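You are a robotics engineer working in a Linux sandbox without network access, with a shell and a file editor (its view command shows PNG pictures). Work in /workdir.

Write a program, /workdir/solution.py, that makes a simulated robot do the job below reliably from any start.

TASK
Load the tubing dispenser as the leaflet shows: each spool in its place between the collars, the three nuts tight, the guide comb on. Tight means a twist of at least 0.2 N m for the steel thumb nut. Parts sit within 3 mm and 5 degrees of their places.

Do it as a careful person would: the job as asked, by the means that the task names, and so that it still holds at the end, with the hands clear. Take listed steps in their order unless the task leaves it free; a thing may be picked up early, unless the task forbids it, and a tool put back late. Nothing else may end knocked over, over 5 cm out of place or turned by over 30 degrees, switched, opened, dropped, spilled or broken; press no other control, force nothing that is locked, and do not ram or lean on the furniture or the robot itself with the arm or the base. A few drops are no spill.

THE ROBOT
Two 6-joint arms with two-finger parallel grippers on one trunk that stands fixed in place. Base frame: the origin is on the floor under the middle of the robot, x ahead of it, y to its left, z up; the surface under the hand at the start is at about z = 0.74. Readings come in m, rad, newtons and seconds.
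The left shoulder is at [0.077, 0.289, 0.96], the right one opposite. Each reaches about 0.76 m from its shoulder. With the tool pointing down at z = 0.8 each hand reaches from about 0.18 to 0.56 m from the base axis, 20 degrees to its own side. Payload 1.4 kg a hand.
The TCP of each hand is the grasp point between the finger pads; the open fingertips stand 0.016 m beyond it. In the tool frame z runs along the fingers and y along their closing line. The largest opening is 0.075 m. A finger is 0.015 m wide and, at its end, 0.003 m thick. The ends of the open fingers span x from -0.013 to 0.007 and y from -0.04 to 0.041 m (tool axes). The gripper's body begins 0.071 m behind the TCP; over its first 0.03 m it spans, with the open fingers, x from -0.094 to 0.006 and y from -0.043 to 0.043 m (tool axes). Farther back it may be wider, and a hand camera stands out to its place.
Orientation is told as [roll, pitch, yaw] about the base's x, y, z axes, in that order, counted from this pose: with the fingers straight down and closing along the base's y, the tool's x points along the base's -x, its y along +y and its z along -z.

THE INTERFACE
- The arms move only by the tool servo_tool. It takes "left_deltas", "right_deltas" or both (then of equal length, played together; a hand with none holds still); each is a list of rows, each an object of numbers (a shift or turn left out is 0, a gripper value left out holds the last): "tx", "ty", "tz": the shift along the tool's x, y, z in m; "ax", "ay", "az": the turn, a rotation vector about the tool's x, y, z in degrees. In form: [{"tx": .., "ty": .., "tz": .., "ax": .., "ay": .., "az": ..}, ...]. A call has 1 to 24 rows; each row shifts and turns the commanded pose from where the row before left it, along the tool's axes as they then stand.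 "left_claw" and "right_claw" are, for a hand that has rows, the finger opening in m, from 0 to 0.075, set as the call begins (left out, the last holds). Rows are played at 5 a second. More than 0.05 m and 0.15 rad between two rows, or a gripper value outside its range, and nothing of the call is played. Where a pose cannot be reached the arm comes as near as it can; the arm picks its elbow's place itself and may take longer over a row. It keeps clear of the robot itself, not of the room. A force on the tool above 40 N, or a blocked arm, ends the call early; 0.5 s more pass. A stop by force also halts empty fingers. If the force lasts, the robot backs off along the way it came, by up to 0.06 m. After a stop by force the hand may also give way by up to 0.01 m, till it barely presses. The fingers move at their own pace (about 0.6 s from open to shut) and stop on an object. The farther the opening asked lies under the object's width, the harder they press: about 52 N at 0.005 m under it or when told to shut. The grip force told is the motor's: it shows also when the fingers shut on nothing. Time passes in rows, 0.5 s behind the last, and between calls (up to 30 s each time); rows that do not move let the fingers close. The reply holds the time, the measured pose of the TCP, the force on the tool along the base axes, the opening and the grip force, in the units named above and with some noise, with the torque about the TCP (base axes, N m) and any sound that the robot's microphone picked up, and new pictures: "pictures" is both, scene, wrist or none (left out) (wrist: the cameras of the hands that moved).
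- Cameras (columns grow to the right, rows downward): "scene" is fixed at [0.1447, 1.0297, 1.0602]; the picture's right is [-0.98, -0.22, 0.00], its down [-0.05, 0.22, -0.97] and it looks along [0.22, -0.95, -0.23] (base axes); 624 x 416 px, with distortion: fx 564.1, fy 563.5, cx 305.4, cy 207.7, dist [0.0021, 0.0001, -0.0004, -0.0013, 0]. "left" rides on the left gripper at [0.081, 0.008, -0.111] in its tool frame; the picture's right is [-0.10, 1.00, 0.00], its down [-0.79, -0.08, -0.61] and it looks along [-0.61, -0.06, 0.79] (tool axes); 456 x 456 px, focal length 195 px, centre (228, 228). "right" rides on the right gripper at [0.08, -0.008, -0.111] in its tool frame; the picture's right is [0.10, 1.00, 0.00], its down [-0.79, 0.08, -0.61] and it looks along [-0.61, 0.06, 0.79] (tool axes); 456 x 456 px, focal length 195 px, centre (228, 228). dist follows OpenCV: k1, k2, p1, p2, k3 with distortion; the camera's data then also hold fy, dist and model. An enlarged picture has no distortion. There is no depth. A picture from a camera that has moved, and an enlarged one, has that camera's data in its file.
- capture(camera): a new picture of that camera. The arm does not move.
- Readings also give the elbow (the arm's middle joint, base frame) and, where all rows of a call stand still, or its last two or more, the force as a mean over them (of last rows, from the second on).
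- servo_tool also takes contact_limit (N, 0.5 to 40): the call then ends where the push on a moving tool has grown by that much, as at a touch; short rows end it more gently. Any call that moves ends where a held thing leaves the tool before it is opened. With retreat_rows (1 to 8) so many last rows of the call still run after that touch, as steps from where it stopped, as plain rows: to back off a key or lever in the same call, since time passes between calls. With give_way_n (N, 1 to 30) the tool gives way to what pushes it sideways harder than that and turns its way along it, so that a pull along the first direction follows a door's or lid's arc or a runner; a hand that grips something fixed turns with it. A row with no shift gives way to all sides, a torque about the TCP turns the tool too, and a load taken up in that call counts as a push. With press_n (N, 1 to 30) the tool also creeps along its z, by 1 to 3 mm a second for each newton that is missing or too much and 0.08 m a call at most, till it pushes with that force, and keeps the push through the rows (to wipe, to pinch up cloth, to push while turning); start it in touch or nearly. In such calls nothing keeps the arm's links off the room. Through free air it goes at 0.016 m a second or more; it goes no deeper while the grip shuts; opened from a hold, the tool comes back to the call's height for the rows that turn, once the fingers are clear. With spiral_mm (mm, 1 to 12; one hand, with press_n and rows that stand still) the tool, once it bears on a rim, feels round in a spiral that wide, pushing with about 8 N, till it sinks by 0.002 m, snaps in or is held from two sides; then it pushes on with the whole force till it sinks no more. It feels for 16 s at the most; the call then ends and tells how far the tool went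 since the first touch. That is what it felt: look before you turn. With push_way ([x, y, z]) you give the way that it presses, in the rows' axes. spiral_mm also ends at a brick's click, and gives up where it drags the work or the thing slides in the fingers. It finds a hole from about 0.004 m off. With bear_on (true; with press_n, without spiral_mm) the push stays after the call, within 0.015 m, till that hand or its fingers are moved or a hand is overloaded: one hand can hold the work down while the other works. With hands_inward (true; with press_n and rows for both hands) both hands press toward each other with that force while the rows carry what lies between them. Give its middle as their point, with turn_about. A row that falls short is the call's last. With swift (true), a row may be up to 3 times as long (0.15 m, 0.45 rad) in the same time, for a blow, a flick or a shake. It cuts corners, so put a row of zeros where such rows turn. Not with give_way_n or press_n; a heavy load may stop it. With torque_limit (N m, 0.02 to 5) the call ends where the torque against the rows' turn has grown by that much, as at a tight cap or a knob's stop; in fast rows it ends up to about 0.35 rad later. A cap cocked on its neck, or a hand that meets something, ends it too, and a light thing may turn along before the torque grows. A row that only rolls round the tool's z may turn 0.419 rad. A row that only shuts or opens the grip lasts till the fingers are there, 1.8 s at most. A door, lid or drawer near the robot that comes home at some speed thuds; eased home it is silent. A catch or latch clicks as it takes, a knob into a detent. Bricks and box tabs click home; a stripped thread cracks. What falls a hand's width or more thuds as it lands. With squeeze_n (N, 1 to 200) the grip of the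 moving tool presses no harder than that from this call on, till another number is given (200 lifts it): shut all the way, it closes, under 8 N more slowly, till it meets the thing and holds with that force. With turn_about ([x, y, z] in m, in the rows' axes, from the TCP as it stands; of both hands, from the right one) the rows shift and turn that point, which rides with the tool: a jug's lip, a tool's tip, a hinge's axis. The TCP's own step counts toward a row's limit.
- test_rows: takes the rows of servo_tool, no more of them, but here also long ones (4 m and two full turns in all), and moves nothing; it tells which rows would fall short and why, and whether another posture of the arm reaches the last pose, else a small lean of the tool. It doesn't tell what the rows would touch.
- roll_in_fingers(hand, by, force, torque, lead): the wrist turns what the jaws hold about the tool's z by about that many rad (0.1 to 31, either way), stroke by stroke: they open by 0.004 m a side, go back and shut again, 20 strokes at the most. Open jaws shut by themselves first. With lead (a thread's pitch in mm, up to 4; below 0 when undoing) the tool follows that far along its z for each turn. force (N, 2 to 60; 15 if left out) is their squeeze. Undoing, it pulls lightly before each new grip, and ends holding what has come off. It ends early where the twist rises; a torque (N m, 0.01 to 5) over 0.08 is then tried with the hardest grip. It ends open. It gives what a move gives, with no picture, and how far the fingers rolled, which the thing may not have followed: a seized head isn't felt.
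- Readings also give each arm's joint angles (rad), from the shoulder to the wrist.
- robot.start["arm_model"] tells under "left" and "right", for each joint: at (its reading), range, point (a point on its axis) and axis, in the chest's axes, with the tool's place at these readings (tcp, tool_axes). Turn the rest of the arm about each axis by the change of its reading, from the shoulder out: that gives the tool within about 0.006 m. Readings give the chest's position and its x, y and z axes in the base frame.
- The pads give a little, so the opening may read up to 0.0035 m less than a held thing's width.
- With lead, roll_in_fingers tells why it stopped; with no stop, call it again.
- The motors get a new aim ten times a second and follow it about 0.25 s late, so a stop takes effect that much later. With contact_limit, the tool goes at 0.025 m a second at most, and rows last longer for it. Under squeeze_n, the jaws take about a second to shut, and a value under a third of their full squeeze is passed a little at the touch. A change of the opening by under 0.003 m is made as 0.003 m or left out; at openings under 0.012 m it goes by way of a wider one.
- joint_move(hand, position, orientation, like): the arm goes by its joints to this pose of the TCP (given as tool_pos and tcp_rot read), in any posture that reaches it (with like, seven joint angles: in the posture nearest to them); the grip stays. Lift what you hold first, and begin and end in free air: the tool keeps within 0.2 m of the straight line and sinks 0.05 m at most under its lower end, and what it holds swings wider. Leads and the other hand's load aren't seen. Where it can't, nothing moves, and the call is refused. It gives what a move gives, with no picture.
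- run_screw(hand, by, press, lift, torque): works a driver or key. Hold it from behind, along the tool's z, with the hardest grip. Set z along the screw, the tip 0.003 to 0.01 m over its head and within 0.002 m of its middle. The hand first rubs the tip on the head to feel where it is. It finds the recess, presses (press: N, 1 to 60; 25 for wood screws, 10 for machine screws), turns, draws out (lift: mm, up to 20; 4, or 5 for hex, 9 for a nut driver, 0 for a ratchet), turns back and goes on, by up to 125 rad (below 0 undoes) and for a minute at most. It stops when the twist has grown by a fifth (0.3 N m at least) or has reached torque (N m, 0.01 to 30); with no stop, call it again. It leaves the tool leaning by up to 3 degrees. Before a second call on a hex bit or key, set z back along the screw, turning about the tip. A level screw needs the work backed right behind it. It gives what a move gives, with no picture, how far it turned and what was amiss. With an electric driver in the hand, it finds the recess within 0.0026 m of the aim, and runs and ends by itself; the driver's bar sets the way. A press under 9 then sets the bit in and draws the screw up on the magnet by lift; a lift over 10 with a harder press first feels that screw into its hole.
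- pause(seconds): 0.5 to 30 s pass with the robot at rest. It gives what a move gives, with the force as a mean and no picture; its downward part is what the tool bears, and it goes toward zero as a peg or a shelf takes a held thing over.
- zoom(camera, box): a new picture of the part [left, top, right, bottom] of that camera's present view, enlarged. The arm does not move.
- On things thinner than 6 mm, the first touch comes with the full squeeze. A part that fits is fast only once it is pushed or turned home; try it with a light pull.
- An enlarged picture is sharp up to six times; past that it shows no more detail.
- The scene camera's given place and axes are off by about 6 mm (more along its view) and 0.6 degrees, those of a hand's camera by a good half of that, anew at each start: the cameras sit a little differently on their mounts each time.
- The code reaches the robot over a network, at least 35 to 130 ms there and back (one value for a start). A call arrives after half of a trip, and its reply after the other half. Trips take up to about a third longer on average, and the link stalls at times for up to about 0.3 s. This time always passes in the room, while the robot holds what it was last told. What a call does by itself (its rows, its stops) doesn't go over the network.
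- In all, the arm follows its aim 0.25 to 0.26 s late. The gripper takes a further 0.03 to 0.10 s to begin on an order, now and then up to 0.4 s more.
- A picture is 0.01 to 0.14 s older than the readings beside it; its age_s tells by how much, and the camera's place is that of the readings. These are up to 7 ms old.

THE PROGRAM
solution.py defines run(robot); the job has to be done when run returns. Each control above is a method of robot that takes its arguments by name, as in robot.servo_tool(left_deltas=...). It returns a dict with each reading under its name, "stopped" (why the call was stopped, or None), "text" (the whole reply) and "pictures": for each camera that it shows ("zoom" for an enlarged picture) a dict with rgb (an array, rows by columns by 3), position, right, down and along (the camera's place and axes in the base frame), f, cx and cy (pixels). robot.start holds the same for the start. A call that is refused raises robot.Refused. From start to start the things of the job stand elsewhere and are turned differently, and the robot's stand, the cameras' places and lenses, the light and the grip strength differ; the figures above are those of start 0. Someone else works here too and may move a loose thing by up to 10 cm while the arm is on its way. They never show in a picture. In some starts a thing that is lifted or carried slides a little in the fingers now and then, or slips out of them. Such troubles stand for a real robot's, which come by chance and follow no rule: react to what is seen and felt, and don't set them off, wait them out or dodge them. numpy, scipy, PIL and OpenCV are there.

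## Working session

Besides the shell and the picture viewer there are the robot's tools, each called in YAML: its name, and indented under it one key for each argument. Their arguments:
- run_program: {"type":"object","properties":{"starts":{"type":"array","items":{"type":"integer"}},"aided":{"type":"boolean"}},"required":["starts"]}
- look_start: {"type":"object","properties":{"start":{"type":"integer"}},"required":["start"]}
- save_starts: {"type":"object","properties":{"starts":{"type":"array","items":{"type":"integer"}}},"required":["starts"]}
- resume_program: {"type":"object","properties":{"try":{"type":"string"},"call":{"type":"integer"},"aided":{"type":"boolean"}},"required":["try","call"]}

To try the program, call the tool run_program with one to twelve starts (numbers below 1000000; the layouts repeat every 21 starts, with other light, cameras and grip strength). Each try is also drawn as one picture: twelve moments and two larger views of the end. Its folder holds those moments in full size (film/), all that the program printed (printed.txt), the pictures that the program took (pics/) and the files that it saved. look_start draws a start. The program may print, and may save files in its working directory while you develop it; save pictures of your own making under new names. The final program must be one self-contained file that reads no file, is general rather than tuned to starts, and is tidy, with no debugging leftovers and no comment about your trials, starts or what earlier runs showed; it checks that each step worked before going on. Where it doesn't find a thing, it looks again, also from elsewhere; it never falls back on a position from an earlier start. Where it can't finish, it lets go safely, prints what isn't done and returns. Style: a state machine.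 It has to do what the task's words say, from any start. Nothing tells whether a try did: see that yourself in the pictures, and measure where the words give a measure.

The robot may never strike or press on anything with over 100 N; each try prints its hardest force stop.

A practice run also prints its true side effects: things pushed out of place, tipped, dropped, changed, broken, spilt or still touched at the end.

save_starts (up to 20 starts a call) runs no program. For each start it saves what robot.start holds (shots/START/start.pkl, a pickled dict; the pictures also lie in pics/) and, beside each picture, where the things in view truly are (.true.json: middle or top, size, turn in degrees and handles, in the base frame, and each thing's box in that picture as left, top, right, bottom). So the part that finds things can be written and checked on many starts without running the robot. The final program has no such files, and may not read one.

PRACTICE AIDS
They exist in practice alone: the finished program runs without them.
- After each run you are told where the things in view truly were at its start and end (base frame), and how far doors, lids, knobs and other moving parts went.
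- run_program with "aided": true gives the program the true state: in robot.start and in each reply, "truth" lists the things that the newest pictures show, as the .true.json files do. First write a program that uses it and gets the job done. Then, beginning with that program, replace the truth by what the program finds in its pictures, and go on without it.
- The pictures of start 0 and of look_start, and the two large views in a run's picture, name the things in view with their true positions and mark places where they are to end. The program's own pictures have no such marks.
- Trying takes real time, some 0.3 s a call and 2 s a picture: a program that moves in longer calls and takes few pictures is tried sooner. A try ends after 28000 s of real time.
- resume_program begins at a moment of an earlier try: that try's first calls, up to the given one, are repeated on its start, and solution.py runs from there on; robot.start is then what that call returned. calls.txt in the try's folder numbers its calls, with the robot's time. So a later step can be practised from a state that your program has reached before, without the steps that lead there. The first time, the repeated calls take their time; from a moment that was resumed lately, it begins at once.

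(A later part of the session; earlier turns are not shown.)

```bash
cd /workdir && ls && ls src dev runs && wc -l src/*.py && cat src/a_geometry.py src/b_shapes.py
```

```text
__pycache__
dev
pics
runs
shots
solution.py
src
start0
tmp
dev:
ba0.py
base0.py
base1.py
build.sh
err0.py
err1.py
fing.py
fit0.py
kin.py
lay.py
lib.py
mont.py
reach.py
rec.py
t1.py
t2.py
util.py
x_survey.py

runs:
002_start0
003_start0
004_start0
005_start0
006_start0
006_start16
007_start16
008_start0
008_start1
008_start10
008_start11
008_start2
008_start3
008_start4
008_start5
008_start6
008_start7
008_start8
008_start9
009_start16
010_start0
010_start19
010_start2
010_start4
010_start7
010_start8

src:
a_geometry.py
b_shapes.py
c_belief.py
d_vision.py
d_vision2.py
e_motion.py
  161 src/a_geometry.py
  159 src/b_shapes.py
  133 src/c_belief.py
  192 src/d_vision.py
  118 src/d_vision2.py
   99 src/e_motion.py
  862 total
"""Loads the tubing dispenser as its leaflet shows.

The arms are soft and their readings are degrees off, so all fine work is steered by the hand
cameras: one Kalman filter holds the errors of both arms and the poses of all things, and is
corrected by fitting the things' edges to each picture. A state machine takes the leaflet's
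steps one by one, and checks each before it goes on.
"""
import cv2
import numpy as np

MM = 0.001
DEG = np.pi / 180
UP = np.array([0.0, 0.0, 1.0])
TABLE = 0.74


# ---------------------------------------------------------------- frames (4 x 4 matrices)

def rot(vector):
    return cv2.Rodrigues(np.array(vector, float))[0]


def rotvec(matrix):
    return cv2.Rodrigues(np.ascontiguousarray(matrix[:3, :3]))[0].ravel()


def frame(place=(0, 0, 0), axes=np.eye(3)):
    pose = np.eye(4)
    pose[:3, :3], pose[:3, 3] = axes, place
    return pose


def standing(x, y, z, yaw=0.0):
    return frame((x, y, z), rot(UP * yaw))


def inverse(pose):
    return frame(-pose[:3, 3] @ pose[:3, :3], pose[:3, :3].T)


def transform(pose, points):
    return np.asarray(points) @ pose[:3, :3].T + pose[:3, 3]


def shifted(pose, shift):
    return frame(pose[:3, 3] + shift, pose[:3, :3])


def lifted(pose, height):
    return shifted(pose, UP * height)


def turned(pose, vector, about):
    turn = rot(vector)
    return frame(about + turn @ (pose[:3, 3] - about), turn @ pose[:3, :3])


def between(first, last, part):
    turn = rotvec(first[:3, :3].T @ last[:3, :3])
    return frame(first[:3, 3] + part * (last[:3, 3] - first[:3, 3]), first[:3, :3] @ rot(part * turn))


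def gap(first, last):
    """Distance and angle between two poses."""
    return length(last[:3, 3] - first[:3, 3]), length(rotvec(first[:3, :3].T @ last[:3, :3]))


def length(vector):
    return float(np.linalg.norm(vector))


def wrap(angle, period=2 * np.pi):
    return (angle + period / 2) % period - period / 2


def yaw_of(pose):
    return np.arctan2(-pose[0, 1], pose[1, 1])


def lean_of(pose):
    return np.arccos(np.clip(pose[2, 2], -1, 1))


def hand_axes(yaw, tilt):
    """Tool axes with a level closing line and the fingers tilted from straight down toward yaw."""
    return rot(UP * yaw) @ rot((0, -tilt, 0)) @ np.diag([-1.0, 1.0, -1.0])


def twists(points, axes):
    """Velocity at the origin and spin (6 x n) of unit turns about these axes through these points."""
    return np.concatenate([np.cross(points, axes), axes], axis=-1).T


def free_twists(pose, axes):
    """Twists of the shifts along, and the turns about, these axes at the origin of pose."""
    return np.hstack([np.vstack([axes, np.zeros((3, 3))]), twists(pose[:3, 3], axes.T)])


# ---------------------------------------------------------------- kinematics of one arm

SHOULDER = np.array([0.06, 0.3, 0.96])
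SHOULDER_OUT, UPPER_ARM, FOREARM, WRIST, ELBOW_BEND = 0.02, 0.264, 0.2522, 0.0741, 0.2402
WRIST_TO_TCP = np.array([0.0439, 0.0, 0.1662])
LOWEST = np.array([-2.583, -1.536, 0.035, -1.536, 0.035, -2.059])
HIGHEST = np.array([3.019, 2.059, 3.054, 1.536, 3.107, 2.059])
LINK_WEIGHTS = np.array([13.7, 9.8, 4.4, 3.9, 5.9])


def arm_plane(azimuth):
    cos, sin = np.cos(azimuth), np.sin(azimuth)
    return np.array([cos, sin, 0.0]), np.array([-sin, cos, 0.0])


def forward(q, side):
    """Tool pose, and a point on and the direction of each joint's axis; side is 1 on the left."""
    out, across = arm_plane(-side * q[0])

    def ray(angle):
        return np.sin(angle) * out + np.cos(angle) * UP

    root = SHOULDER * (1, side, 1)
    shoulder = root + SHOULDER_OUT * out
    elbow = shoulder + UPPER_ARM * ray(q[1])
    knuckle = elbow + FOREARM * ray(q[1] + q[2] - ELBOW_BEND)
    pitch = q[1] + q[2] + q[3]
    wrist = knuckle + WRIST * ray(pitch)
    swing = side * ray(pitch - np.pi / 2)
    axes = (rot(swing * (q[4] - np.pi / 2)) @ np.stack([-side * swing, across, ray(pitch)], 1)
            @ rot(-side * q[5] * UP))
    return (frame(wrist + axes @ WRIST_TO_TCP, axes),
            np.array([root, shoulder, elbow, knuckle, wrist, wrist]),
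            np.array([-side * UP, across, across, across, swing, -side * axes[:, 2]]))


def backward(pose, side):
    """Joint angles for a tool pose, and how much farther the arm could stretch."""
    axes = pose[:3, :3]
    wrist = pose[:3, 3] - axes @ WRIST_TO_TCP - SHOULDER * (1, side, 1)
    azimuth = np.arctan2(wrist[1], wrist[0])
    out, across = arm_plane(azimuth)
    pitch = np.arctan2(axes[:, 2] @ out, axes[2, 2]) % (2 * np.pi)
    along, normal = np.sin(pitch) * out + np.cos(pitch) * UP, np.sin(pitch) * UP - np.cos(pitch) * out
    swing = np.arcsin(np.clip(axes[:, 2] @ across, -1, 1))
    far, high = wrist @ out - SHOULDER_OUT - WRIST * np.sin(pitch), wrist[2] - WRIST * np.cos(pitch)
    span = np.hypot(far, high)
    bend = np.arccos(np.clip((span ** 2 - UPPER_ARM ** 2 - FOREARM ** 2) / (2 * UPPER_ARM * FOREARM), -1, 1))
    raised = np.arctan2(far, high) - np.arctan2(FOREARM * np.sin(bend), UPPER_ARM + FOREARM * np.cos(bend))
    roll = (rot(normal * swing) @ np.stack([-normal, across, along], 1)).T @ axes
    q = np.array([-side * azimuth, raised, bend + ELBOW_BEND, pitch - raised - bend - ELBOW_BEND,
                  np.pi / 2 + side * swing, -side * np.arctan2(roll[1, 0], roll[0, 0])])
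    return q, UPPER_ARM + FOREARM - span


def gravity_torques(q, side):
    pose, points, axes = forward(q, side)
    centres = np.vstack([(points[1:4] + points[2:5]) / 2, points[4] + np.outer([0.02, 0.075], pose[:3, 2])])
    levers = centres[None] - points[:, None]
    torques = levers[..., 0] * axes[:, 1:2] - levers[..., 1] * axes[:, :1]
    return (np.triu(torques, -1) * LINK_WEIGHTS).sum(1)


# ---------------------------------------------------------------- shapes

class Drum:
    """An upright cylinder."""

    def __init__(self, radius, low, high, x=0.0, y=0.0, ends=(True, True)):
        self.radius, self.low, self.high = radius * MM, low * MM, high * MM
        self.middle, self.ends = np.array([x, y]) * MM, ends

    def outlines(self, eye):
        lines = [circle(self.radius, z, *self.middle) for z, seen in zip((self.low, self.high), self.ends) if seen]
        away = eye[:2] - self.middle
        if length(away) > self.radius:
            for sign in (-1, 1):
                angle = np.arctan2(away[1], away[0]) + sign * np.arccos(self.radius / length(away))
                x, y = self.middle + self.radius * np.array([np.cos(angle), np.sin(angle)])
                lines.append(straight((x, y, self.low), (x, y, self.high), (np.cos(angle), np.sin(angle), 0)))
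        return lines

    def hides(self, points, eye, grow):
        start, way = points[:, :2] - self.middle, eye - points
        a, b = (way[:, :2] ** 2).sum(1) + 1e-12, (start * way[:, :2]).sum(1)
        root = np.sqrt(np.maximum(b * b - a * ((start ** 2).sum(1) - (self.radius + grow) ** 2), 0))
        caps = np.sort((np.array([self.low - grow, self.high + grow]) - points[:, 2]) / (way[:, 2] + 1e-12), 0)
        return np.maximum((-b - root) / a, caps[0]).clip(0) < np.minimum((-b + root) / a, caps[1]).clip(None, 1)

    def distance(self, points):
        sideways = np.linalg.norm(points[:, :2] - self.middle, axis=1) - self.radius
        return outside(np.stack([sideways, np.maximum(self.low - points[:, 2], points[:, 2] - self.high)], 1))


class Block:
    """A convex solid, given by its faces' outward normals and their distances from the origin."""

    def __init__(self, normals, offsets):
        scale = np.linalg.norm(normals, axis=1)
        self.normals, self.offsets = np.array(normals) / scale[:, None], np.array(offsets) * MM / scale

    def outlines(self, eye):
        return []

    def hides(self, points, eye, grow):
        rate = (eye - points) @ self.normals.T + 1e-12
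        crossing = (self.offsets + grow[:, None] - points @ self.normals.T) / rate
        return np.where(rate < 0, crossing, 0).max(1).clip(0) < np.where(rate > 0, crossing, 1).min(1).clip(None, 1)

    def distance(self, points):
        return outside(points @ self.normals.T - self.offsets)


class Box(Block):
    """A box; with a tint, only its contour is sought, as the border of that colour."""

    def __init__(self, xs, ys, zs, tint=None):
        self.limits, self.tint = np.array([xs, ys, zs]) * MM, tint
        super().__init__(np.vstack([-np.eye(3), np.eye(3)]), [-xs[0], -ys[0], -zs[0], xs[1], ys[1], zs[1]])

    def outlines(self, eye):
        lines = []
        for along, a, b in ((0, 1, 2), (1, 2, 0), (2, 0, 1)):
            for i, j in ((0, 0), (0, 1), (1, 0), (1, 1)):
                ends, out = np.zeros((2, 3)), np.zeros(3)
                ends[:, along], ends[:, a], ends[:, b] = self.limits[along], self.limits[a, i], self.limits[b, j]
                out[a], out[b] = 2 * i - 1, 2 * j - 1
                facing = np.count_nonzero((eye - ends[0]) * out > 0)
                if facing == 1 or (facing == 2 and self.tint is None):
                    lines.append(straight(*ends, out, self.tint))
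        return lines


def outside(excesses):
    return np.linalg.norm(excesses.clip(0), axis=1) + excesses.max(1).clip(None, 0)


def line(points, tangents, outward, tint=None):
    """Edge samples as rows of: point, tangent, outward direction, colour that falls off outward."""
    columns = points, tangents, outward, (0, 0, 0) if tint is None else tint
    return np.hstack([np.broadcast_to(column, points.shape) for column in columns])


def circle(radius, z, x=0.0, y=0.0, tint=None):
    angles = np.linspace(0, 2 * np.pi, int(16 + 1.4 * radius / MM), endpoint=False)
    outward = np.stack([np.cos(angles), np.sin(angles), 0 * angles], 1)
    return line((x, y, z) + radius * outward, np.cross(UP, outward), outward, tint)


def straight(start, end, outward, tint=None):
    span = np.subtract(end, start)
    count = int(np.clip(length(span) / (2.5 * MM), 2, 40))
    return line(start + np.outer((np.arange(count) + 0.5) / count, span), span / length(span), outward, tint)


class Shape:
    """Solids and further edges (holes, printed rings), about the middle of the thing's underside."""

    def __init__(self, solids, marks=(), width=0, height=0, reach=None):
        self.solids, self.marks = solids, list(marks)
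        self.width, self.height = width * MM, height * MM
        self.round = reach is None
        self.reach = self.width / 2 if self.round else reach * MM

    def outlines(self, eye):
        return [edge for solid in self.solids for edge in solid.outlines(eye)] + self.marks


def holes(radius, height, ys=(0,), tint=None):
    return [circle(radius * MM, z * MM, 0, y * MM, tint) for y in ys for z in (0, height)]


def collar(width, height):
    return Shape([Drum(width / 2, 0, height)], holes(7.2, height), width, height)


def finger_solids(opening):
    """The fingers and the gripper's body in the tool's frame."""
    half = opening / 2 / MM
    solids = [Box((-100, 14), (-70, 70), (-100, -52))]
    for s in (-1, 1):
        sides = [(0, -s, 0), (1, 0, 0.11), (-1, 0, 0.66), (0, 0, 1), (0, 0, -1)]
        solids.append(Block(sides + [(0, s, 0.09)], [-half, 7.7, 18.2, 16, 15, half + 4.3]))
        solids.append(Block(sides + [(0, s, 0.42)], [-half, 8, 18.2, -15, 60, half - 0.7]))
    return solids


def finger_shape(opening):
    """The outline of the fingers' ends as the hand's camera sees it."""
    corners = np.array([(-31.4, 0, -20.2), (-7.9, 0, 15.65), (5.85, 0, 15.9), (5.85, 2.87, 15.9),
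                        (9.3, 5.6, -15.5), (10.4, 10.9, -31.2)]) * MM + (0, opening / 2, 0)
    marks = []
    for mirror in ((1, -1, 1), (1, 1, 1)):
        for start, end, outward in zip(corners, corners[1:], ((0, -1, 0), (0, -1, 0), UP, (0, 1, 0), (0, 1, 0))):
            trim = 0.15 * (end - start)
            marks.append(straight((start + trim) * mirror, (end - trim) * mirror, np.multiply(outward, mirror), DARK))
    return Shape([], marks, reach=60)


BLUISH, REDDISH, DARK = (-0.9, 0, 0.9), (0.9, -0.9, 0), (-0.58, -0.58, -0.58)
RODS = (88, 0, -88)
PLATE_TOP, ROD_SHOULDER, ROD_TOP = 10, 126, 146
PIN_X, PIN_YS, PIN_TOP = -50, (110, -110), 22
TEETH = [rod + offset for rod in (70, 0, -70) for offset in (-15, -5, 5, 15)]

BASE = Shape(
    [Box((-65, 45), (-130, 130), (2, PLATE_TOP), BLUISH)]
    + [Drum(6, PLATE_TOP, ROD_SHOULDER, y=y, ends=(False, True)) for y in RODS]
    + [Drum(3.85, ROD_SHOULDER, ROD_TOP - 1, y=y, ends=(False, False)) for y in RODS]
    + [Drum(3, PLATE_TOP, PIN_TOP - 1, PIN_X, y, ends=(False, False)) for y in PIN_YS],
    [circle(3 * MM, ROD_TOP * MM, 0, y * MM) for y in RODS], 110, ROD_TOP, reach=146)
SPOOL = Shape([Drum(28, 34, 36, ends=(False, True)), Drum(26.5, 2, 34, ends=(False, False)),
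               Drum(28, 0, 2, ends=(True, False))], holes(7.2, 36), 56, 36)
NUT = Shape([Drum(12.8, 5, 15), Drum(8, 0, 5, ends=(True, False))], holes(4.2, 15), 26, 15)
BAR = Shape([Box((-13, 13), (-108, 108), (0, 12))], holes(4.7, 12, RODS), 26, 12, reach=109)
COMB = Shape([Box((-8, 8), (-120, 120), (0, 12), REDDISH)]
             + [Box((-4, 4), (y - 2.5, y + 2.5), (12, 30), REDDISH) for y in TEETH],
             holes(3.6, 12, PIN_YS), 16, 30, reach=121)
SHAPES = {"base": BASE, "brass collar": collar(26, 12), "spacer": collar(28, 18), "white collar": collar(32, 12),
          "spool": SPOOL, "nut": NUT, "bar": BAR, "comb": COMB}
```

```bash
cd /workdir && cat src/c_belief.py src/d_vision.py
```

```text
# ---------------------------------------------------------------- what is believed of arms and things

class Belief:
    """The joint covariance of the errors of all members: arms and things."""

    def __init__(self):
        self.cov, self.members = np.zeros((0, 0)), []

    def enrol(self, member, sigmas):
        known = len(self.cov)
        self.cov = np.pad(self.cov, (0, len(sigmas)))
        self.members.append(member)
        member.index = np.arange(known, len(self.cov))
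        self.renew(member.index, sigmas)

    def renew(self, index, sigmas, keep=0.0):
        """Lets these errors keep only a part of what is known of them, and adds this much doubt."""
        self.cov[index, :] *= keep
        self.cov[:, index] *= keep
        self.cov[index, index] += np.square(sigmas)

    def correct(self, step):
        for member in self.members:
            member.correct(step[member.index])


RESTING = np.array([4 * MM, 4 * MM, 0.15 * MM, 0.05 * DEG, 0.05 * DEG, 2 * DEG])


class Thing:
    """A rigid thing; its pose is in the base frame, or in the tool frame of the arm that holds it."""

    def __init__(self, belief, kind, shape):
        self.belief, self.kind, self.shape = belief, kind, shape
        self.pose, self.holder, self.known = np.eye(4), None, False
        belief.enrol(self, RESTING)

    def settle(self, pose, sigmas=RESTING, holder=None):
        self.pose = pose if holder is None else inverse(holder.tool()) @ pose
        self.holder, self.known = holder, True
        self.belief.renew(self.index, sigmas)

    def correct(self, step):
        self.pose = frame(self.pose[:3, 3] + step[:3], rot(step[3:]) @ self.pose[:3, :3])

    def world(self):
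        return self.pose if self.holder is None else self.holder.tool() @ self.pose

    def place(self):
        return self.world()[:3, 3]

    def twists(self):
        """How the thing moves with each error of the belief."""
        if self.holder is None:
            matrix, axes = np.zeros((6, len(self.belief.cov))), np.eye(3)
        else:
            matrix, axes = self.holder.twists(), self.holder.tool()[:3, :3]
        matrix[:, self.index] = free_twists(self.world(), axes)
        return matrix


CAMERA_MOUNTS = {"left": frame((0.0803, 0.008, -0.1103), rot((-0.4964, -0.5476, 1.6018))),
                 "right": frame((0.0807, -0.008, -0.1101), rot((-0.5332, -0.4842, 1.4155)))}
OFFSET, LOCAL, BACKLASH, SAG, STAND, MOUNT = (slice(6 * i, 6 * i + 6) for i in range(6))
LOCAL_SIGMA = 0.09 * DEG
USUAL_ERRORS = np.concatenate([
    np.array([0, 0, 0, 1.5, 0, 0]) * DEG, np.zeros(6), np.array([-15, -4, -1, -3, -9, -6]) * DEG / 100,
    np.array([0, 0.05, 0.05, 0.4, 1, 0]) * DEG, [6 * MM, 0, 0, 0, -0.4 * DEG, 0], np.zeros(6)])
ERROR_SIGMAS = np.concatenate([
    np.array([0.7, 1, 1, 2.2, 1.6, 1.6]) * DEG, np.full(6, LOCAL_SIGMA), np.full(6, 0.04 * DEG),
    np.array([0.01, 0.05, 0.1, 0.4, 0.6, 0.01]) * DEG,
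    [8 * MM, 4 * MM, 4 * MM], [0.4 * DEG] * 3, [3 * MM] * 3, [0.3 * DEG] * 3])


class ArmModel:
    """Where an arm truly is, given its joint readings and the errors learnt so far."""

    def __init__(self, belief, name):
        self.belief, self.name, self.side = belief, name, 1 if name == "left" else -1
        self.errors, self.q, self.way, self.opening = USUAL_ERRORS.copy(), None, np.zeros(6), 0.075
        belief.enrol(self, ERROR_SIGMAS)
        self.fingers = Thing(belief, "fingers", finger_shape(self.opening))

    def read(self, reply):
        q = np.delete(reply[self.name + "_joint angles"], 2)
        if self.q is not None and np.abs(q - self.q).max() > 0.0025:
            keep = 0.9 * np.exp(-length(q - self.q) / 0.6)
            self.errors[LOCAL] *= keep
            self.belief.renew(self.index[LOCAL], np.full(6, LOCAL_SIGMA * np.sqrt(1 - keep ** 2)), keep)
        self.q, self.opening = q, reply[self.name + "_opening"]

    def correct(self, step):
        self.errors += step

    def misreading(self, q, way):
        errors = self.errors
        return errors[OFFSET] + errors[LOCAL] + errors[BACKLASH] * way + errors[SAG] * gravity_torques(q, self.side)

    def stand(self):
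        errors = self.errors[STAND]
        return turned(frame(errors[:3]), errors[3:], SHOULDER * (1, self.side, 1))

    def tool(self):
        return self.stand() @ forward(self.q + self.misreading(self.q, self.way), self.side)[0]

    def hand(self):
        """The pose of the point between the pads."""
        return self.fingers.world()

    def mount(self):
        errors = self.errors[MOUNT]
        return turned(shifted(CAMERA_MOUNTS[self.name], errors[:3]), errors[3:],
                      CAMERA_MOUNTS[self.name][:3, 3] + errors[:3])

    def camera(self):
        return self.tool() @ self.mount()

    def solve(self, hand, way=0.0):
        """The readings at which the hand truly has this pose, and the reach to spare."""
        q, spare = backward(inverse(self.stand()) @ hand @ inverse(self.fingers.pose), self.side)
        q = q - self.misreading(q, way)
        return q, min(spare, 0.15 * (q - LOWEST).min(), 0.15 * (HIGHEST - q).min())

    def twists(self, of_camera=False):
        _, points, axes = forward(self.q + self.misreading(self.q, self.way), self.side)
        joints = twists(points, axes)
        matrix = np.zeros((6, len(self.belief.cov)))
        matrix[:, self.index] = np.hstack([
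            joints, joints, joints * self.way, joints * gravity_torques(self.q, self.side),
            free_twists(frame(points[0]), np.eye(3)), free_twists(self.camera(), self.tool()[:3, :3]) * of_camera])
        return matrix


# ---------------------------------------------------------------- fitting edges to a picture

def sample(image, pixels):
    pixels = pixels.astype(np.float32).reshape(len(pixels), -1, 2)
    return cv2.remap(image, pixels, None, cv2.INTER_LINEAR, borderMode=cv2.BORDER_REPLICATE)


def gradients(rgb):
    smooth = cv2.GaussianBlur(rgb.astype(np.float32), (0, 0), 0.7)
    return cv2.Scharr(smooth, -1, 1, 0, scale=1 / 32), cv2.Scharr(smooth, -1, 0, 1, scale=1 / 32)


def edge_field(dx, dy):
    """For each pixel, cosine and sine of twice the edge's direction, scaled by how clear the edge is."""
    xx, yy, xy = (dx * dx).sum(2), (dy * dy).sum(2), (dx * dy).sum(2)
    around = cv2.GaussianBlur(xx + yy, (0, 0), 3)
    return np.dstack([xx - yy, 2 * xy]) / (xx + yy + 0.4 * around + 40)[..., None]


def doubled(normals):
    return np.stack([normals[:, 0] ** 2 - normals[:, 1] ** 2, 2 * normals[:, 0] * normals[:, 1]], 1)


class Edges:
    """The edge samples of some things that a view should show."""

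    def __init__(self, view, things, others):
        self.view, self.things = view, things
        eye = view.arm.camera()[:3, 3]
        rows, owners, groups = [], [], []
        for number, thing in enumerate(things):
            for samples in thing.shape.outlines(transform(inverse(thing.world()), eye)):
                rows.append(samples)
                owners += [number] * len(samples)
                groups += [len(rows)] * len(samples)
        self.rows, self.owners = np.vstack(rows), np.array(owners)
        self.project()
        seen = view.shows(self.points, self.pixels, others, things, self.owners)
        groups = np.array(groups)[seen]
        self.rows, self.owners = self.rows[seen], self.owners[seen]
        self.shares = np.minimum(1, 6 / np.bincount(groups)[groups]) if seen.any() else np.zeros(0)
        self.project()

    def project(self):
        poses = np.array([thing.world() for thing in self.things])[self.owners]
        offsets, tangents, outward = (np.einsum("nij,nj->ni", poses[:, :3, :3], self.rows[:, k:k + 3])
                                      for k in (0, 3, 6))
        self.points = offsets + poses[:, :3, 3]
        self.pixels, self.depths, self.slopes = self.view.project(self.points)
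        along = np.einsum("nij,nj->ni", self.slopes, tangents)
        normals = along[:, ::-1] * (1, -1) / (np.linalg.norm(along, axis=1, keepdims=True) + 1e-9)
        inward = np.einsum("ni,nij,nj->n", normals, self.slopes, outward) < 0
        self.normals = np.where(inward[:, None], -normals, normals)

    def jacobian(self, directions):
        """How far each sample moves along its direction in the picture with each error of the belief."""
        push = np.einsum("ni,nij->nj", directions, self.slopes)
        wrenches = np.hstack([push, np.cross(self.points, push)])
        camera = self.view.arm.twists(of_camera=True)
        matrix = np.zeros((len(push), camera.shape[1]))
        for number in np.unique(self.owners):
            own = self.owners == number
            matrix[own] = wrenches[own] @ (self.things[number].twists() - camera)
        return matrix

    def match(self, reach):
        """For each sample, the distance along its normal to the likeliest edge, and its clearness."""
        steps = np.arange(-reach - 1, reach + 1.01, 0.5)
        pixels = self.pixels[:, None] + steps[:, None] * self.normals[:, None]
        dx, dy = sample(self.view.dx, pixels), sample(self.view.dy, pixels)
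        nx, ny = self.normals.T[..., None, None]
        across, along, tints = dx * nx + dy * ny, dy * nx - dx * ny, self.rows[:, None, 9:]
        strength = np.where(tints.any(2), -(across * tints).sum(2) - 0.5 * np.abs((along * tints).sum(2)),
                            np.linalg.norm(across, axis=2) - 0.5 * np.linalg.norm(along, axis=2))
        before, middle, after = strength[:, :-2], strength[:, 1:-1], strength[:, 2:]
        merit = np.sqrt(middle.clip(0)) * np.exp(-0.5 * (steps[1:-1] / reach) ** 2) * (middle >= before) * (middle > after)
        best = np.arange(len(merit)), merit.argmax(1)
        bend = np.minimum(before[best] - 2 * middle[best] + after[best], -1e-6)
        distances = steps[1:-1][best[1]] + 0.25 * np.clip((before[best] - after[best]) / bend, -1, 1)
        return distances, np.clip((middle[best] - 2) / 10, 0, 1) * (merit[best] > 0)


class View:
    """A picture from a hand's camera, taken with the arm where it now is."""

    def __init__(self, arm, picture):
        self.arm, self.belief = arm, arm.belief
        self.rgb, self.f = np.ascontiguousarray(picture["rgb"]), picture["f"]
        self.centre = np.array([picture["cx"], picture["cy"]]) - 0.5
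        self.dx, self.dy = gradients(self.rgb)
        self.field = edge_field(self.dx, self.dy)

    def project(self, points):
        """Pixels and depths of points, and how the pixels change with the points."""
        camera = self.arm.camera()
        local = transform(inverse(camera), points)
        depths = np.maximum(local[:, 2], 1e-3)
        flat = local[:, :2] / depths[:, None]
        slopes = (camera[:3, :2].T - flat[..., None] * camera[:3, 2]) * (self.f / depths)[:, None, None]
        return self.centre + self.f * flat, depths, slopes

    def shows(self, points, pixels, others, things=(), owners=None):
        """Which points lie in the picture, hidden neither by the hand nor by a thing."""
        seen = ((pixels > 3) & (pixels < np.array(self.rgb.shape[1::-1]) - 4)).all(1)
        eye = self.arm.camera()[:3, 3]
        screens = [(thing, thing.shape.solids) for thing in dict.fromkeys([*others, *things])]
        if self.arm.fingers not in things:
            screens.append((self.arm.fingers, finger_solids(self.arm.opening)))
        for thing, solids in screens:
            into = inverse(thing.world())
            local, viewpoint = transform(into, points[seen]), transform(into, eye)
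            own = owners[seen] == things.index(thing) if thing in things else np.zeros(len(local), bool)
            grow = np.where(own, -0.3 * MM, 0.7 * MM)
            hidden = np.zeros(len(local), bool)
            for solid in solids:
                hidden |= solid.hides(local, viewpoint, grow)
            seen[seen] = ~hidden
        return seen

    def search(self, things, others):
        """The correction, within the belief's doubt, that best lays the things' edges on the picture's."""
        edges = Edges(self, things, others)
        root = np.linalg.cholesky(self.belief.cov)
        count = len(edges.rows)
        if count < 8:
            return np.zeros(len(root))
        moves = np.stack([edges.jacobian(np.tile(axis, (count, 1))) @ root for axis in np.eye(2)], 1)
        _, sizes, ways = np.linalg.svd(moves.reshape(2 * count, -1) / np.sqrt(count), full_matrices=False)
        ways, sizes = ways[sizes > 0.4][:6], sizes[sizes > 0.4][:6]
        if not len(ways) or sizes[0] < 1.2:
            return np.zeros(len(root))
        some = np.linspace(0, count - 1, min(count, 250)).astype(int)
        moves, pixels, wanted = (moves[some] @ ways.T).reshape(-1, len(ways)), edges.pixels[some], doubled(edges.normals[some])
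        random = np.random.default_rng(0)
        guesses, blur = random.normal(0, 1.4, (6000, len(ways))), np.clip(sizes[0] / 4, 1.5, 5)
        for _ in range(5):
            field = cv2.GaussianBlur(self.field, (0, 0), blur)
            found = sample(field, pixels + (guesses @ moves.T).reshape(len(guesses), -1, 2))
            merit = np.einsum("gni,ni->g", found, wanted) / len(some) * max(blur, 1.5) - 0.004 * (guesses ** 2).sum(1)
            best = guesses[np.argsort(-merit)[:40]]
            guesses = np.vstack([best, best.repeat(50, 0) + random.normal(0, 1, (2000, len(ways))) * np.minimum(0.6 * blur / sizes, 0.6)])
            blur = max(0.6 * blur, 0.8)
        return root @ ways.T @ best[0]

    def align(self, things, others, total):
        """Gauss-Newton steps from the correction total on; gives the new total, information and scores."""
        prior = np.linalg.inv(self.belief.cov)
        information, edges = prior, None
        for reach in (4, 3, 2.5, 2, 1.5):
            if edges is None or reach == 2.5:
                edges = Edges(self, things, others)
            if len(edges.rows) < 4:
                return total, prior, {thing: (0.0, 0) for thing in things}
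            misses, clearness = edges.match(reach)
            jacobian, step = edges.jacobian(edges.normals), np.zeros(len(prior))
            noise = np.hypot(0.5, 0.2 * MM * self.f / edges.depths)
            for _ in range(3):
                left = misses - jacobian @ step
                weights = edges.shares * clearness / noise ** 2 / (1 + (left / np.maximum(noise, reach / 3)) ** 2)
                information = prior + jacobian.T @ (jacobian * weights[:, None])
                step = np.linalg.solve(information, jacobian.T @ (weights * misses) - prior @ total)
            self.belief.correct(step)
            total = total + step
            edges.project()
        hits = np.sqrt(clearness) * (np.abs(misses - jacobian @ step) < 1.3 * noise)
        self.last = edges, hits
        return total, information, {thing: (hits[own].mean() if own.any() else 0.0, own.sum())
                                    for number, thing in enumerate(things) for own in [edges.owners == number]}

    def fit(self, things, others, sought=()):
        """Corrects the belief by the things that the picture bears out; gives (score, samples) of each."""
        scores = {}
        while things:
            total = np.zeros(len(self.belief.cov))
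            sought = [thing for thing in sought if thing in things]
            if sought:
                total = self.search(sought, others)
                self.belief.correct(total)
            total, information, found = self.align(things, others, total)
            scores.update(found)
            if not any(count and score < FAIR_SCORE for score, count in found.values()):
                cov = np.linalg.inv(information)
                self.belief.cov = (cov + cov.T) / 2
                break
            self.belief.correct(-total)
            things = [thing for thing in things if found[thing][0] >= FAIR_SCORE]
        return scores


FAIR_SCORE = 0.3
```

```bash
cd /workdir && cat src/d_vision2.py src/e_motion.py; cat dev/build.sh dev/rec.py dev/x_survey.py dev/lib.py
```

```text
# ---------------------------------------------------------------- finding things anywhere on the table

AREA = np.array([(0.1, -0.62), (0.86, 0.72)])
TRAY_FLOOR = TABLE + 4 * MM
SPOOL_HUES = {"red": 358, "orange": 22, "yellow": 48, "green": 138, "blue": 222}


def ramp(value, zero, one):
    return np.clip((value - zero) / (one - zero), 0, 1)


def hue_saturation_value(rgb):
    return np.moveaxis(cv2.cvtColor(np.atleast_3d(rgb).astype(np.float32), cv2.COLOR_RGB2HSV), 2, 0)


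def likeness(rgb, kind):
    """How well each pixel has the colour of the upper face of this kind of thing, from 0 to 1."""
    hue, saturation, value = hue_saturation_value(rgb)

    def near(wanted, within):
        return ramp(np.abs(wrap(hue - wanted, 360)), within + 8, within)

    if kind == "base":
        return near(218, 25) * ramp(saturation, 0.15, 0.28)
    if kind == "comb":
        return near(0, 10) * ramp(saturation, 0.4, 0.55)
    if kind == "brass collar":
        return near(52, 14) * ramp(saturation, 0.25, 0.45)
    if kind == "table":
        return near(30, 12) * ramp(saturation, 0.08, 0.14) * ramp(saturation, 0.55, 0.48) * ramp(value, 50, 70)
    if kind == "spacer":
        return ramp(value, 115, 85) * ramp(saturation, 0.55, 0.35)
    return ramp(saturation, 0.22, 0.12) * (ramp(value, 60, 100) if kind in ("nut", "bar") else ramp(value, 150, 190))


def cells(size):
    xs, ys = (np.arange(low, high, size) for low, high in AREA.T)
    return np.stack(np.meshgrid(xs, ys, indexing="ij"), -1)


def from_above(view, z, size):
    """The picture as seen from above on the level z: colours, which cells it shows, and their places."""
    places = cells(size)
    camera = view.arm.camera()
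    local = (np.dstack([places, np.full(places.shape[:2], z)]) - camera[:3, 3]) @ camera[:3, :3]
    pixels = view.centre + view.f * local[..., :2] / local[..., 2:].clip(0.01)
    coarse = np.dstack(np.meshgrid(*(np.arange(2, side, 4.0) for side in view.rgb.shape[1::-1])))
    rays = np.dstack([(coarse - view.centre) / view.f, np.ones(coarse.shape[:2])]).reshape(-1, 3)
    clear = view.shows(transform(camera, 0.2 * rays), coarse.reshape(-1, 2), []).reshape(coarse.shape[:2])
    clear = cv2.erode(clear.astype(np.float32), np.ones((3, 3)), borderType=cv2.BORDER_CONSTANT, borderValue=0)
    shown = (sample(clear, pixels / 4 - 0.5) > 0.5) & (local[..., 2] > 0.03) & (local[..., 2] < view.f * 3.2 * MM)
    return sample(view.rgb, pixels), shown, places


def peaks(merit, least, apart):
    tops = np.argwhere((merit > least) & (merit >= cv2.dilate(merit, np.ones((apart, apart)))))
    return sorted(map(tuple, tops), key=lambda cell: -merit[cell])[:10]


def round_candidates(view, kind):
    """Merits and poses of places that show the upper face of a round thing of this kind."""
    shape, size = SHAPES[kind], 1.25 * MM
    rgb, shown, places = from_above(view, TRAY_FLOOR + shape.height, size)
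    half = int(shape.reach / size) + 6
    across, down = np.meshgrid(*[np.arange(-half, half + 1.0) * size] * 2)
    radii, twice = np.hypot(across, down), 2 * np.arctan2(down, across)
    bore = 4.2 * MM if kind == "nut" else 7.6 * MM

    def mean_over(image, weights):
        return cv2.filter2D(image.astype(np.float32), -1, weights.astype(np.float32)) / np.abs(weights).sum()

    field = edge_field(*gradients(rgb)) * shown[..., None]
    rim = np.exp(-0.5 * ((radii - shape.reach) / size) ** 2)
    roundness = (mean_over(field[..., 0], rim * np.cos(twice)) + mean_over(field[..., 1], rim * np.sin(twice)))
    colour = likeness(rgb, kind) * shown
    face = mean_over(colour, (radii > bore + 1.5 * MM) & (radii < min(shape.reach - 1.5 * MM, 21 * MM)))
    around = mean_over(colour, (radii > shape.reach + 2 * MM) & (radii < shape.reach + 5 * MM))
    merit = roundness * np.clip(face - 0.5 * around, 0, 1)
    return [(merit[cell], standing(*places[cell], TRAY_FLOOR)) for cell in peaks(merit, 0.12, half)]


def long_candidates(view, kind):
    """The merit and pose of the place that best shows a long thing of this kind."""
    box, size = SHAPES[kind].solids[0].limits, 2.5 * MM
    rgb, shown, places = from_above(view, TABLE + box[2, 1], size)
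    votes = ((2 * likeness(rgb, kind) - 1) * shown).astype(np.float32)
    inner = tuple(int(span / size) | 1 for span in np.ptp(box[1::-1], axis=1))
    outer = tuple(span + 8 for span in inner)
    rim = np.prod(outer) - np.prod(inner)
    side, best = int(np.hypot(*votes.shape)), (0.35, None)
    for yaw in np.arange(-90, 90, 2.0):
        warp = cv2.getRotationMatrix2D((votes.shape[1] / 2, votes.shape[0] / 2), -yaw, 1)
        warp[:, 2] += (side - np.array(votes.shape[::-1])) / 2
        upright = cv2.warpAffine(votes, warp, (side, side))
        inside, whole = (cv2.boxFilter(upright, -1, extent, normalize=False) for extent in (inner, outer))
        _, merit, _, cell = cv2.minMaxLoc(0.65 * inside / np.prod(inner) - 0.35 * (whole - inside) / rim)
        if merit > best[0]:
            column, row = cv2.invertAffineTransform(warp) @ (*cell, 1)
            middle = standing(*(AREA[0] + size * np.array([row, column])), TABLE, yaw * DEG)
            best = merit, middle @ frame((-box[0].mean(), 0, 0))
    return [best] if best[1] is not None else []


def spool_colour(view, pose, others):
    """The colour of the tubing on a spool that stands at this pose, or None if too little of it shows."""
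    toward = transform(inverse(pose), view.arm.camera()[:3, 3])
    angles, heights = np.meshgrid(np.arctan2(toward[1], toward[0]) + np.linspace(-0.9, 0.9, 9), np.linspace(12, 28, 5))
    points = transform(pose, np.dstack([26.5 * np.cos(angles), 26.5 * np.sin(angles), heights]).reshape(-1, 3) * MM)
    pixels = view.project(points)[0]
    pixels = pixels[view.shows(points, pixels, others)]
    if len(pixels) < 12:
        return None
    hue, saturation, value = hue_saturation_value(np.median(sample(view.rgb, pixels), axis=0)[None]).ravel()
    if saturation < 0.4:
        return "black" if value < 110 else None
    return min(SPOOL_HUES, key=lambda name: abs(wrap(hue - SPOOL_HUES[name], 360)))


# ---------------------------------------------------------------- moving an arm

ROW_SHIFT, ROW_TURN, CALL_ROWS = 0.048, 0.145, 24
USUAL_LAGS = np.array([[-5, -18, -9, -14, -8, -8], [5, 14, 17, 7, 8, 8]]) * 0.001


def eased(first, last, shift=0.03, turn=0.1):
    """Poses from first to last, one for each row, that begin and end slowly."""
    distance, angle = gap(first, last)
    count = int(np.ceil(max(distance / shift, angle / turn))) + 2
    pace = np.minimum(np.minimum(np.arange(count) + 1.0, np.arange(count, 0, -1) - 0.5) / 2.5, 1) ** 1.5
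    return [between(first, last, part) for part in np.cumsum(pace) / pace.sum()]


class Arm(ArmModel):
    """Moves a hand to true poses. Each joint is commanded ahead of its goal by the lag of its friction."""

    def __init__(self, robot, belief, name):
        super().__init__(belief, name)
        self.robot, self.lags, self.load = robot, USUAL_LAGS.copy(), None
        self.read(robot.start)
        self.aim, self.reply = self.q.copy(), robot.start
        self.fingers.settle(self.tool(), [0.5 * MM] * 3 + [0.2 * DEG] * 3, self)

    def rows_along(self, poses):
        """Servo rows for these poses, and after each the aim, the joints' last ways and travels."""
        q, aim, way, travel = self.q.copy(), self.aim, self.way.copy(), np.zeros(6)
        rows, states = [], []
        for pose in poses:
            step = self.solve(pose, way)[0] - q
            moving = np.abs(step) > 0.0012
            travel = np.where(moving & (step * travel < 0), 0, travel) + moving * step
            way = np.clip(way + moving * step / 0.003, -1, 1)
            q = q + moving * step
            goal = np.where(moving, q + np.where(step > 0, self.lags[1], self.lags[0]), aim)
            goal = np.clip(goal, LOWEST + (0, 0, 0.3, 0, 0, 0), HIGHEST)
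            distance, angle = gap(forward(aim, self.side)[0], forward(goal, self.side)[0])
            for parts in range(int(1.05 * max(distance / ROW_SHIFT, angle / ROW_TURN)) + 1, 0, -1):
                after = aim + (goal - aim) / parts
                move = inverse(forward(aim, self.side)[0]) @ forward(after, self.side)[0]
                values = [*move[:3, 3], *rotvec(move) / DEG]
                rows.append({key: float(value) for key, value in zip(("tx", "ty", "tz", "ax", "ay", "az"), values)})
                aim = after
                states.append((aim, way, travel))
        return rows, states

    def servo(self, rows, opening=None, **options):
        if opening is not None:
            options[self.name + "_claw"] = float(np.clip(opening, 0, 0.075))
        self.reply = self.robot.servo_tool(**{self.name + "_deltas": rows}, **options)
        self.read(self.reply)
        return not self.reply["stopped"]

    def follow(self, poses, free=True, **options):
        """Plays the poses; free says that nothing is touched, so that the lags can be learnt."""
        rows, states = self.rows_along(poses)
        for first in range(0, len(rows), CALL_ROWS):
            batch = rows[first:first + CALL_ROWS]
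            self.aim, self.way, travel = states[first + len(batch) - 1]
            if not self.servo(batch, **options):
                self.aim = self.q.copy()
                return False
        if free:
            for joint in np.flatnonzero(np.abs(travel) > 0.002):
                lags = self.lags[int(travel[joint] > 0)]
                lags[joint] += 0.6 * (self.aim[joint] - self.q[joint] - lags[joint])
        return True

    def move(self, *goals, shift=0.03, **options):
        poses = [self.hand()]
        for goal in goals:
            poses += eased(poses[-1], goal, shift)
        return self.follow(poses[1:], **options)

    def grip(self, opening, **options):
        self.servo([{}], opening, **options)

    def look(self, points=None, margin=10):
        """A picture; given points, it is enlarged to a square round them."""
        if points is None:
            return View(self, self.robot.capture(camera=self.name)["pictures"][self.name])
        whole = self.robot.start["pictures"][self.name]
        local = transform(inverse(self.camera()), points)
        size = len(whole["rgb"])
        pixels = ((whole["cx"], whole["cy"]) + whole["f"] * local[:, :2] / local[:, 2:].clip(0.02)).clip(0, size)
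        side = int(np.clip(np.ptp(pixels, axis=0).max() + 2 * margin, size / 6, size))
        left, top = (int(value) for value in np.clip((pixels.min(0) + pixels.max(0) - side) / 2, 0, size - side))
        return View(self, self.robot.zoom(camera=self.name, box=[left, top, left + side, top + side])["pictures"]["zoom"])

    def gaze(self, target, distance, yaw, tilt):
        """The hand's pose that puts the target this far off in the part of the picture clear of the fingers."""
        axes = hand_axes(yaw, tilt)
        sight = np.array([-0.13, 0, 0.99])
        return frame(target - axes @ (distance * sight + CAMERA_MOUNTS[self.name][:3, 3]), axes)

    def bearing(self, place):
        return np.arctan2(place[1] - self.side * SHOULDER[1], place[0] - SHOULDER[0])


#!/bin/bash
# build.sh [extra files appended after src]
cd /workdir; cat src/*.py "$@" > solution.py; python3 -m py_compile solution.py && wc -l solution.py

# ---- dev recorder
import pickle as _pk, traceback as _tb, time as _time, os as _os
np.set_printoptions(precision=2,suppress=True,linewidth=220)
class Rec:
    def __init__(s,robot):
        s._r=robot; s.start=robot.start; s.Refused=robot.Refused; s.log=[('start',{},s._strip(robot.start))]; s.notes=[]; s.truth=robot.start.get('truth')
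    def _strip(s,r):
        r=dict(r)
        if 'pictures' in r: r['pictures']={k:{a:b for a,b in p.items() if a!='rgb'} for k,p in r['pictures'].items()}
        return r
    def __getattr__(s,n):
        f=getattr(s._r,n)
        def g(**kw):
            try: r=f(**kw)
            except s.Refused as e:
                s.log.append((n,kw,str(e))); raise
            s.log.append((n,kw,s._strip(r)))
            if r.get('truth'): s.truth=r['truth']
            if r.get('stopped'): print('  [%d] STOPPED'%(len(s.log)-1),r['stopped'])
            return r
        return g
def recorded(fn):
    def run(robot):
        global REC
        REC=Rec(robot); t0=_time.time()
        try: fn(REC)
        except Exception: print(_tb.format_exc())
        _pk.dump((REC.log,REC.notes),open('log.pkl','wb')); print('calls',len(REC.log),'real %.0f s'%(_time.time()-t0))
    return run
@recorded
def run(robot):
    B=Belief(); arms=[Arm(robot,B,h) for h in ('right','left')]
    for a in arms:
        g=a.gaze(np.array([0.36,a.side*0.33,TABLE]),0.35,0,10*DEG); a.move(g)
    for a in arms:
        for x,y,yaw,tilt in ((0.36,0.12,-20,10),(0.47,0.06,-30,22),(0.56,0.12,-20,28),(0.56,0.33,0,24),(0.36,0.33,0,10)):
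            g=a.gaze(np.array([x,a.side*y,TABLE]),0.35,a.side*yaw*DEG,tilt*DEG); a.move(g); a.look()
            robot.notes.append((len(robot.log)-1,a.name,a.q.copy(),a.way.copy()))
import glob, sys, pickle, time
import numpy as np, cv2
np.set_printoptions(precision=2,suppress=True,linewidth=220)
for _f in sorted(glob.glob('/workdir/src/*.py')): exec(compile(open(_f).read(),_f,'exec'),globals())
def draw(view,k=2):
    im=cv2.resize(view.rgb,None,fx=k,fy=k,interpolation=cv2.INTER_CUBIC)
    if hasattr(view,'last'):
        e,h=view.last
        for (u,v),w in zip(e.pixels,h): cv2.circle(im,(int((u+.5)*k),int((v+.5)*k)),1,(0,255,0) if w>0.4 else (255,0,0),-1)
    return im
def save(name,ims,cols=2):
    ims=list(ims)
    while len(ims)%cols: ims.append(np.zeros_like(ims[0]))
    cv2.imwrite(name,np.vstack([np.hstack(ims[i:i+cols]) for i in range(0,len(ims),cols)])[...,::-1])
def kind_of(name):
    for k,v in (('brass','brass collar'),('spacer','spacer'),('white','white collar'),('spool','spool'),('nut','nut'),('bar','bar'),('comb','comb')):
        if k in name: return v
from PIL import Image
import os
def load_log(d):
    log,notes=pickle.load(open(d+'/log.pkl','rb'))
    fs=sorted(glob.glob(d+'/pics/*.png'),key=lambda f:int(os.path.basename(f).split('_')[0]))
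    for i,(n,kw,r) in enumerate(log):
        if isinstance(r,dict):
            for k,p in r.get('pictures',{}).items():
                f=next((f for f in fs if f.endswith('_'+k+'.png')),None); p['file']=f
                if f: fs.remove(f)
    return log,notes
def with_rgb(p):
    p=dict(p); p['rgb']=np.array(Image.open(p['file']).convert('RGB')); return p
```

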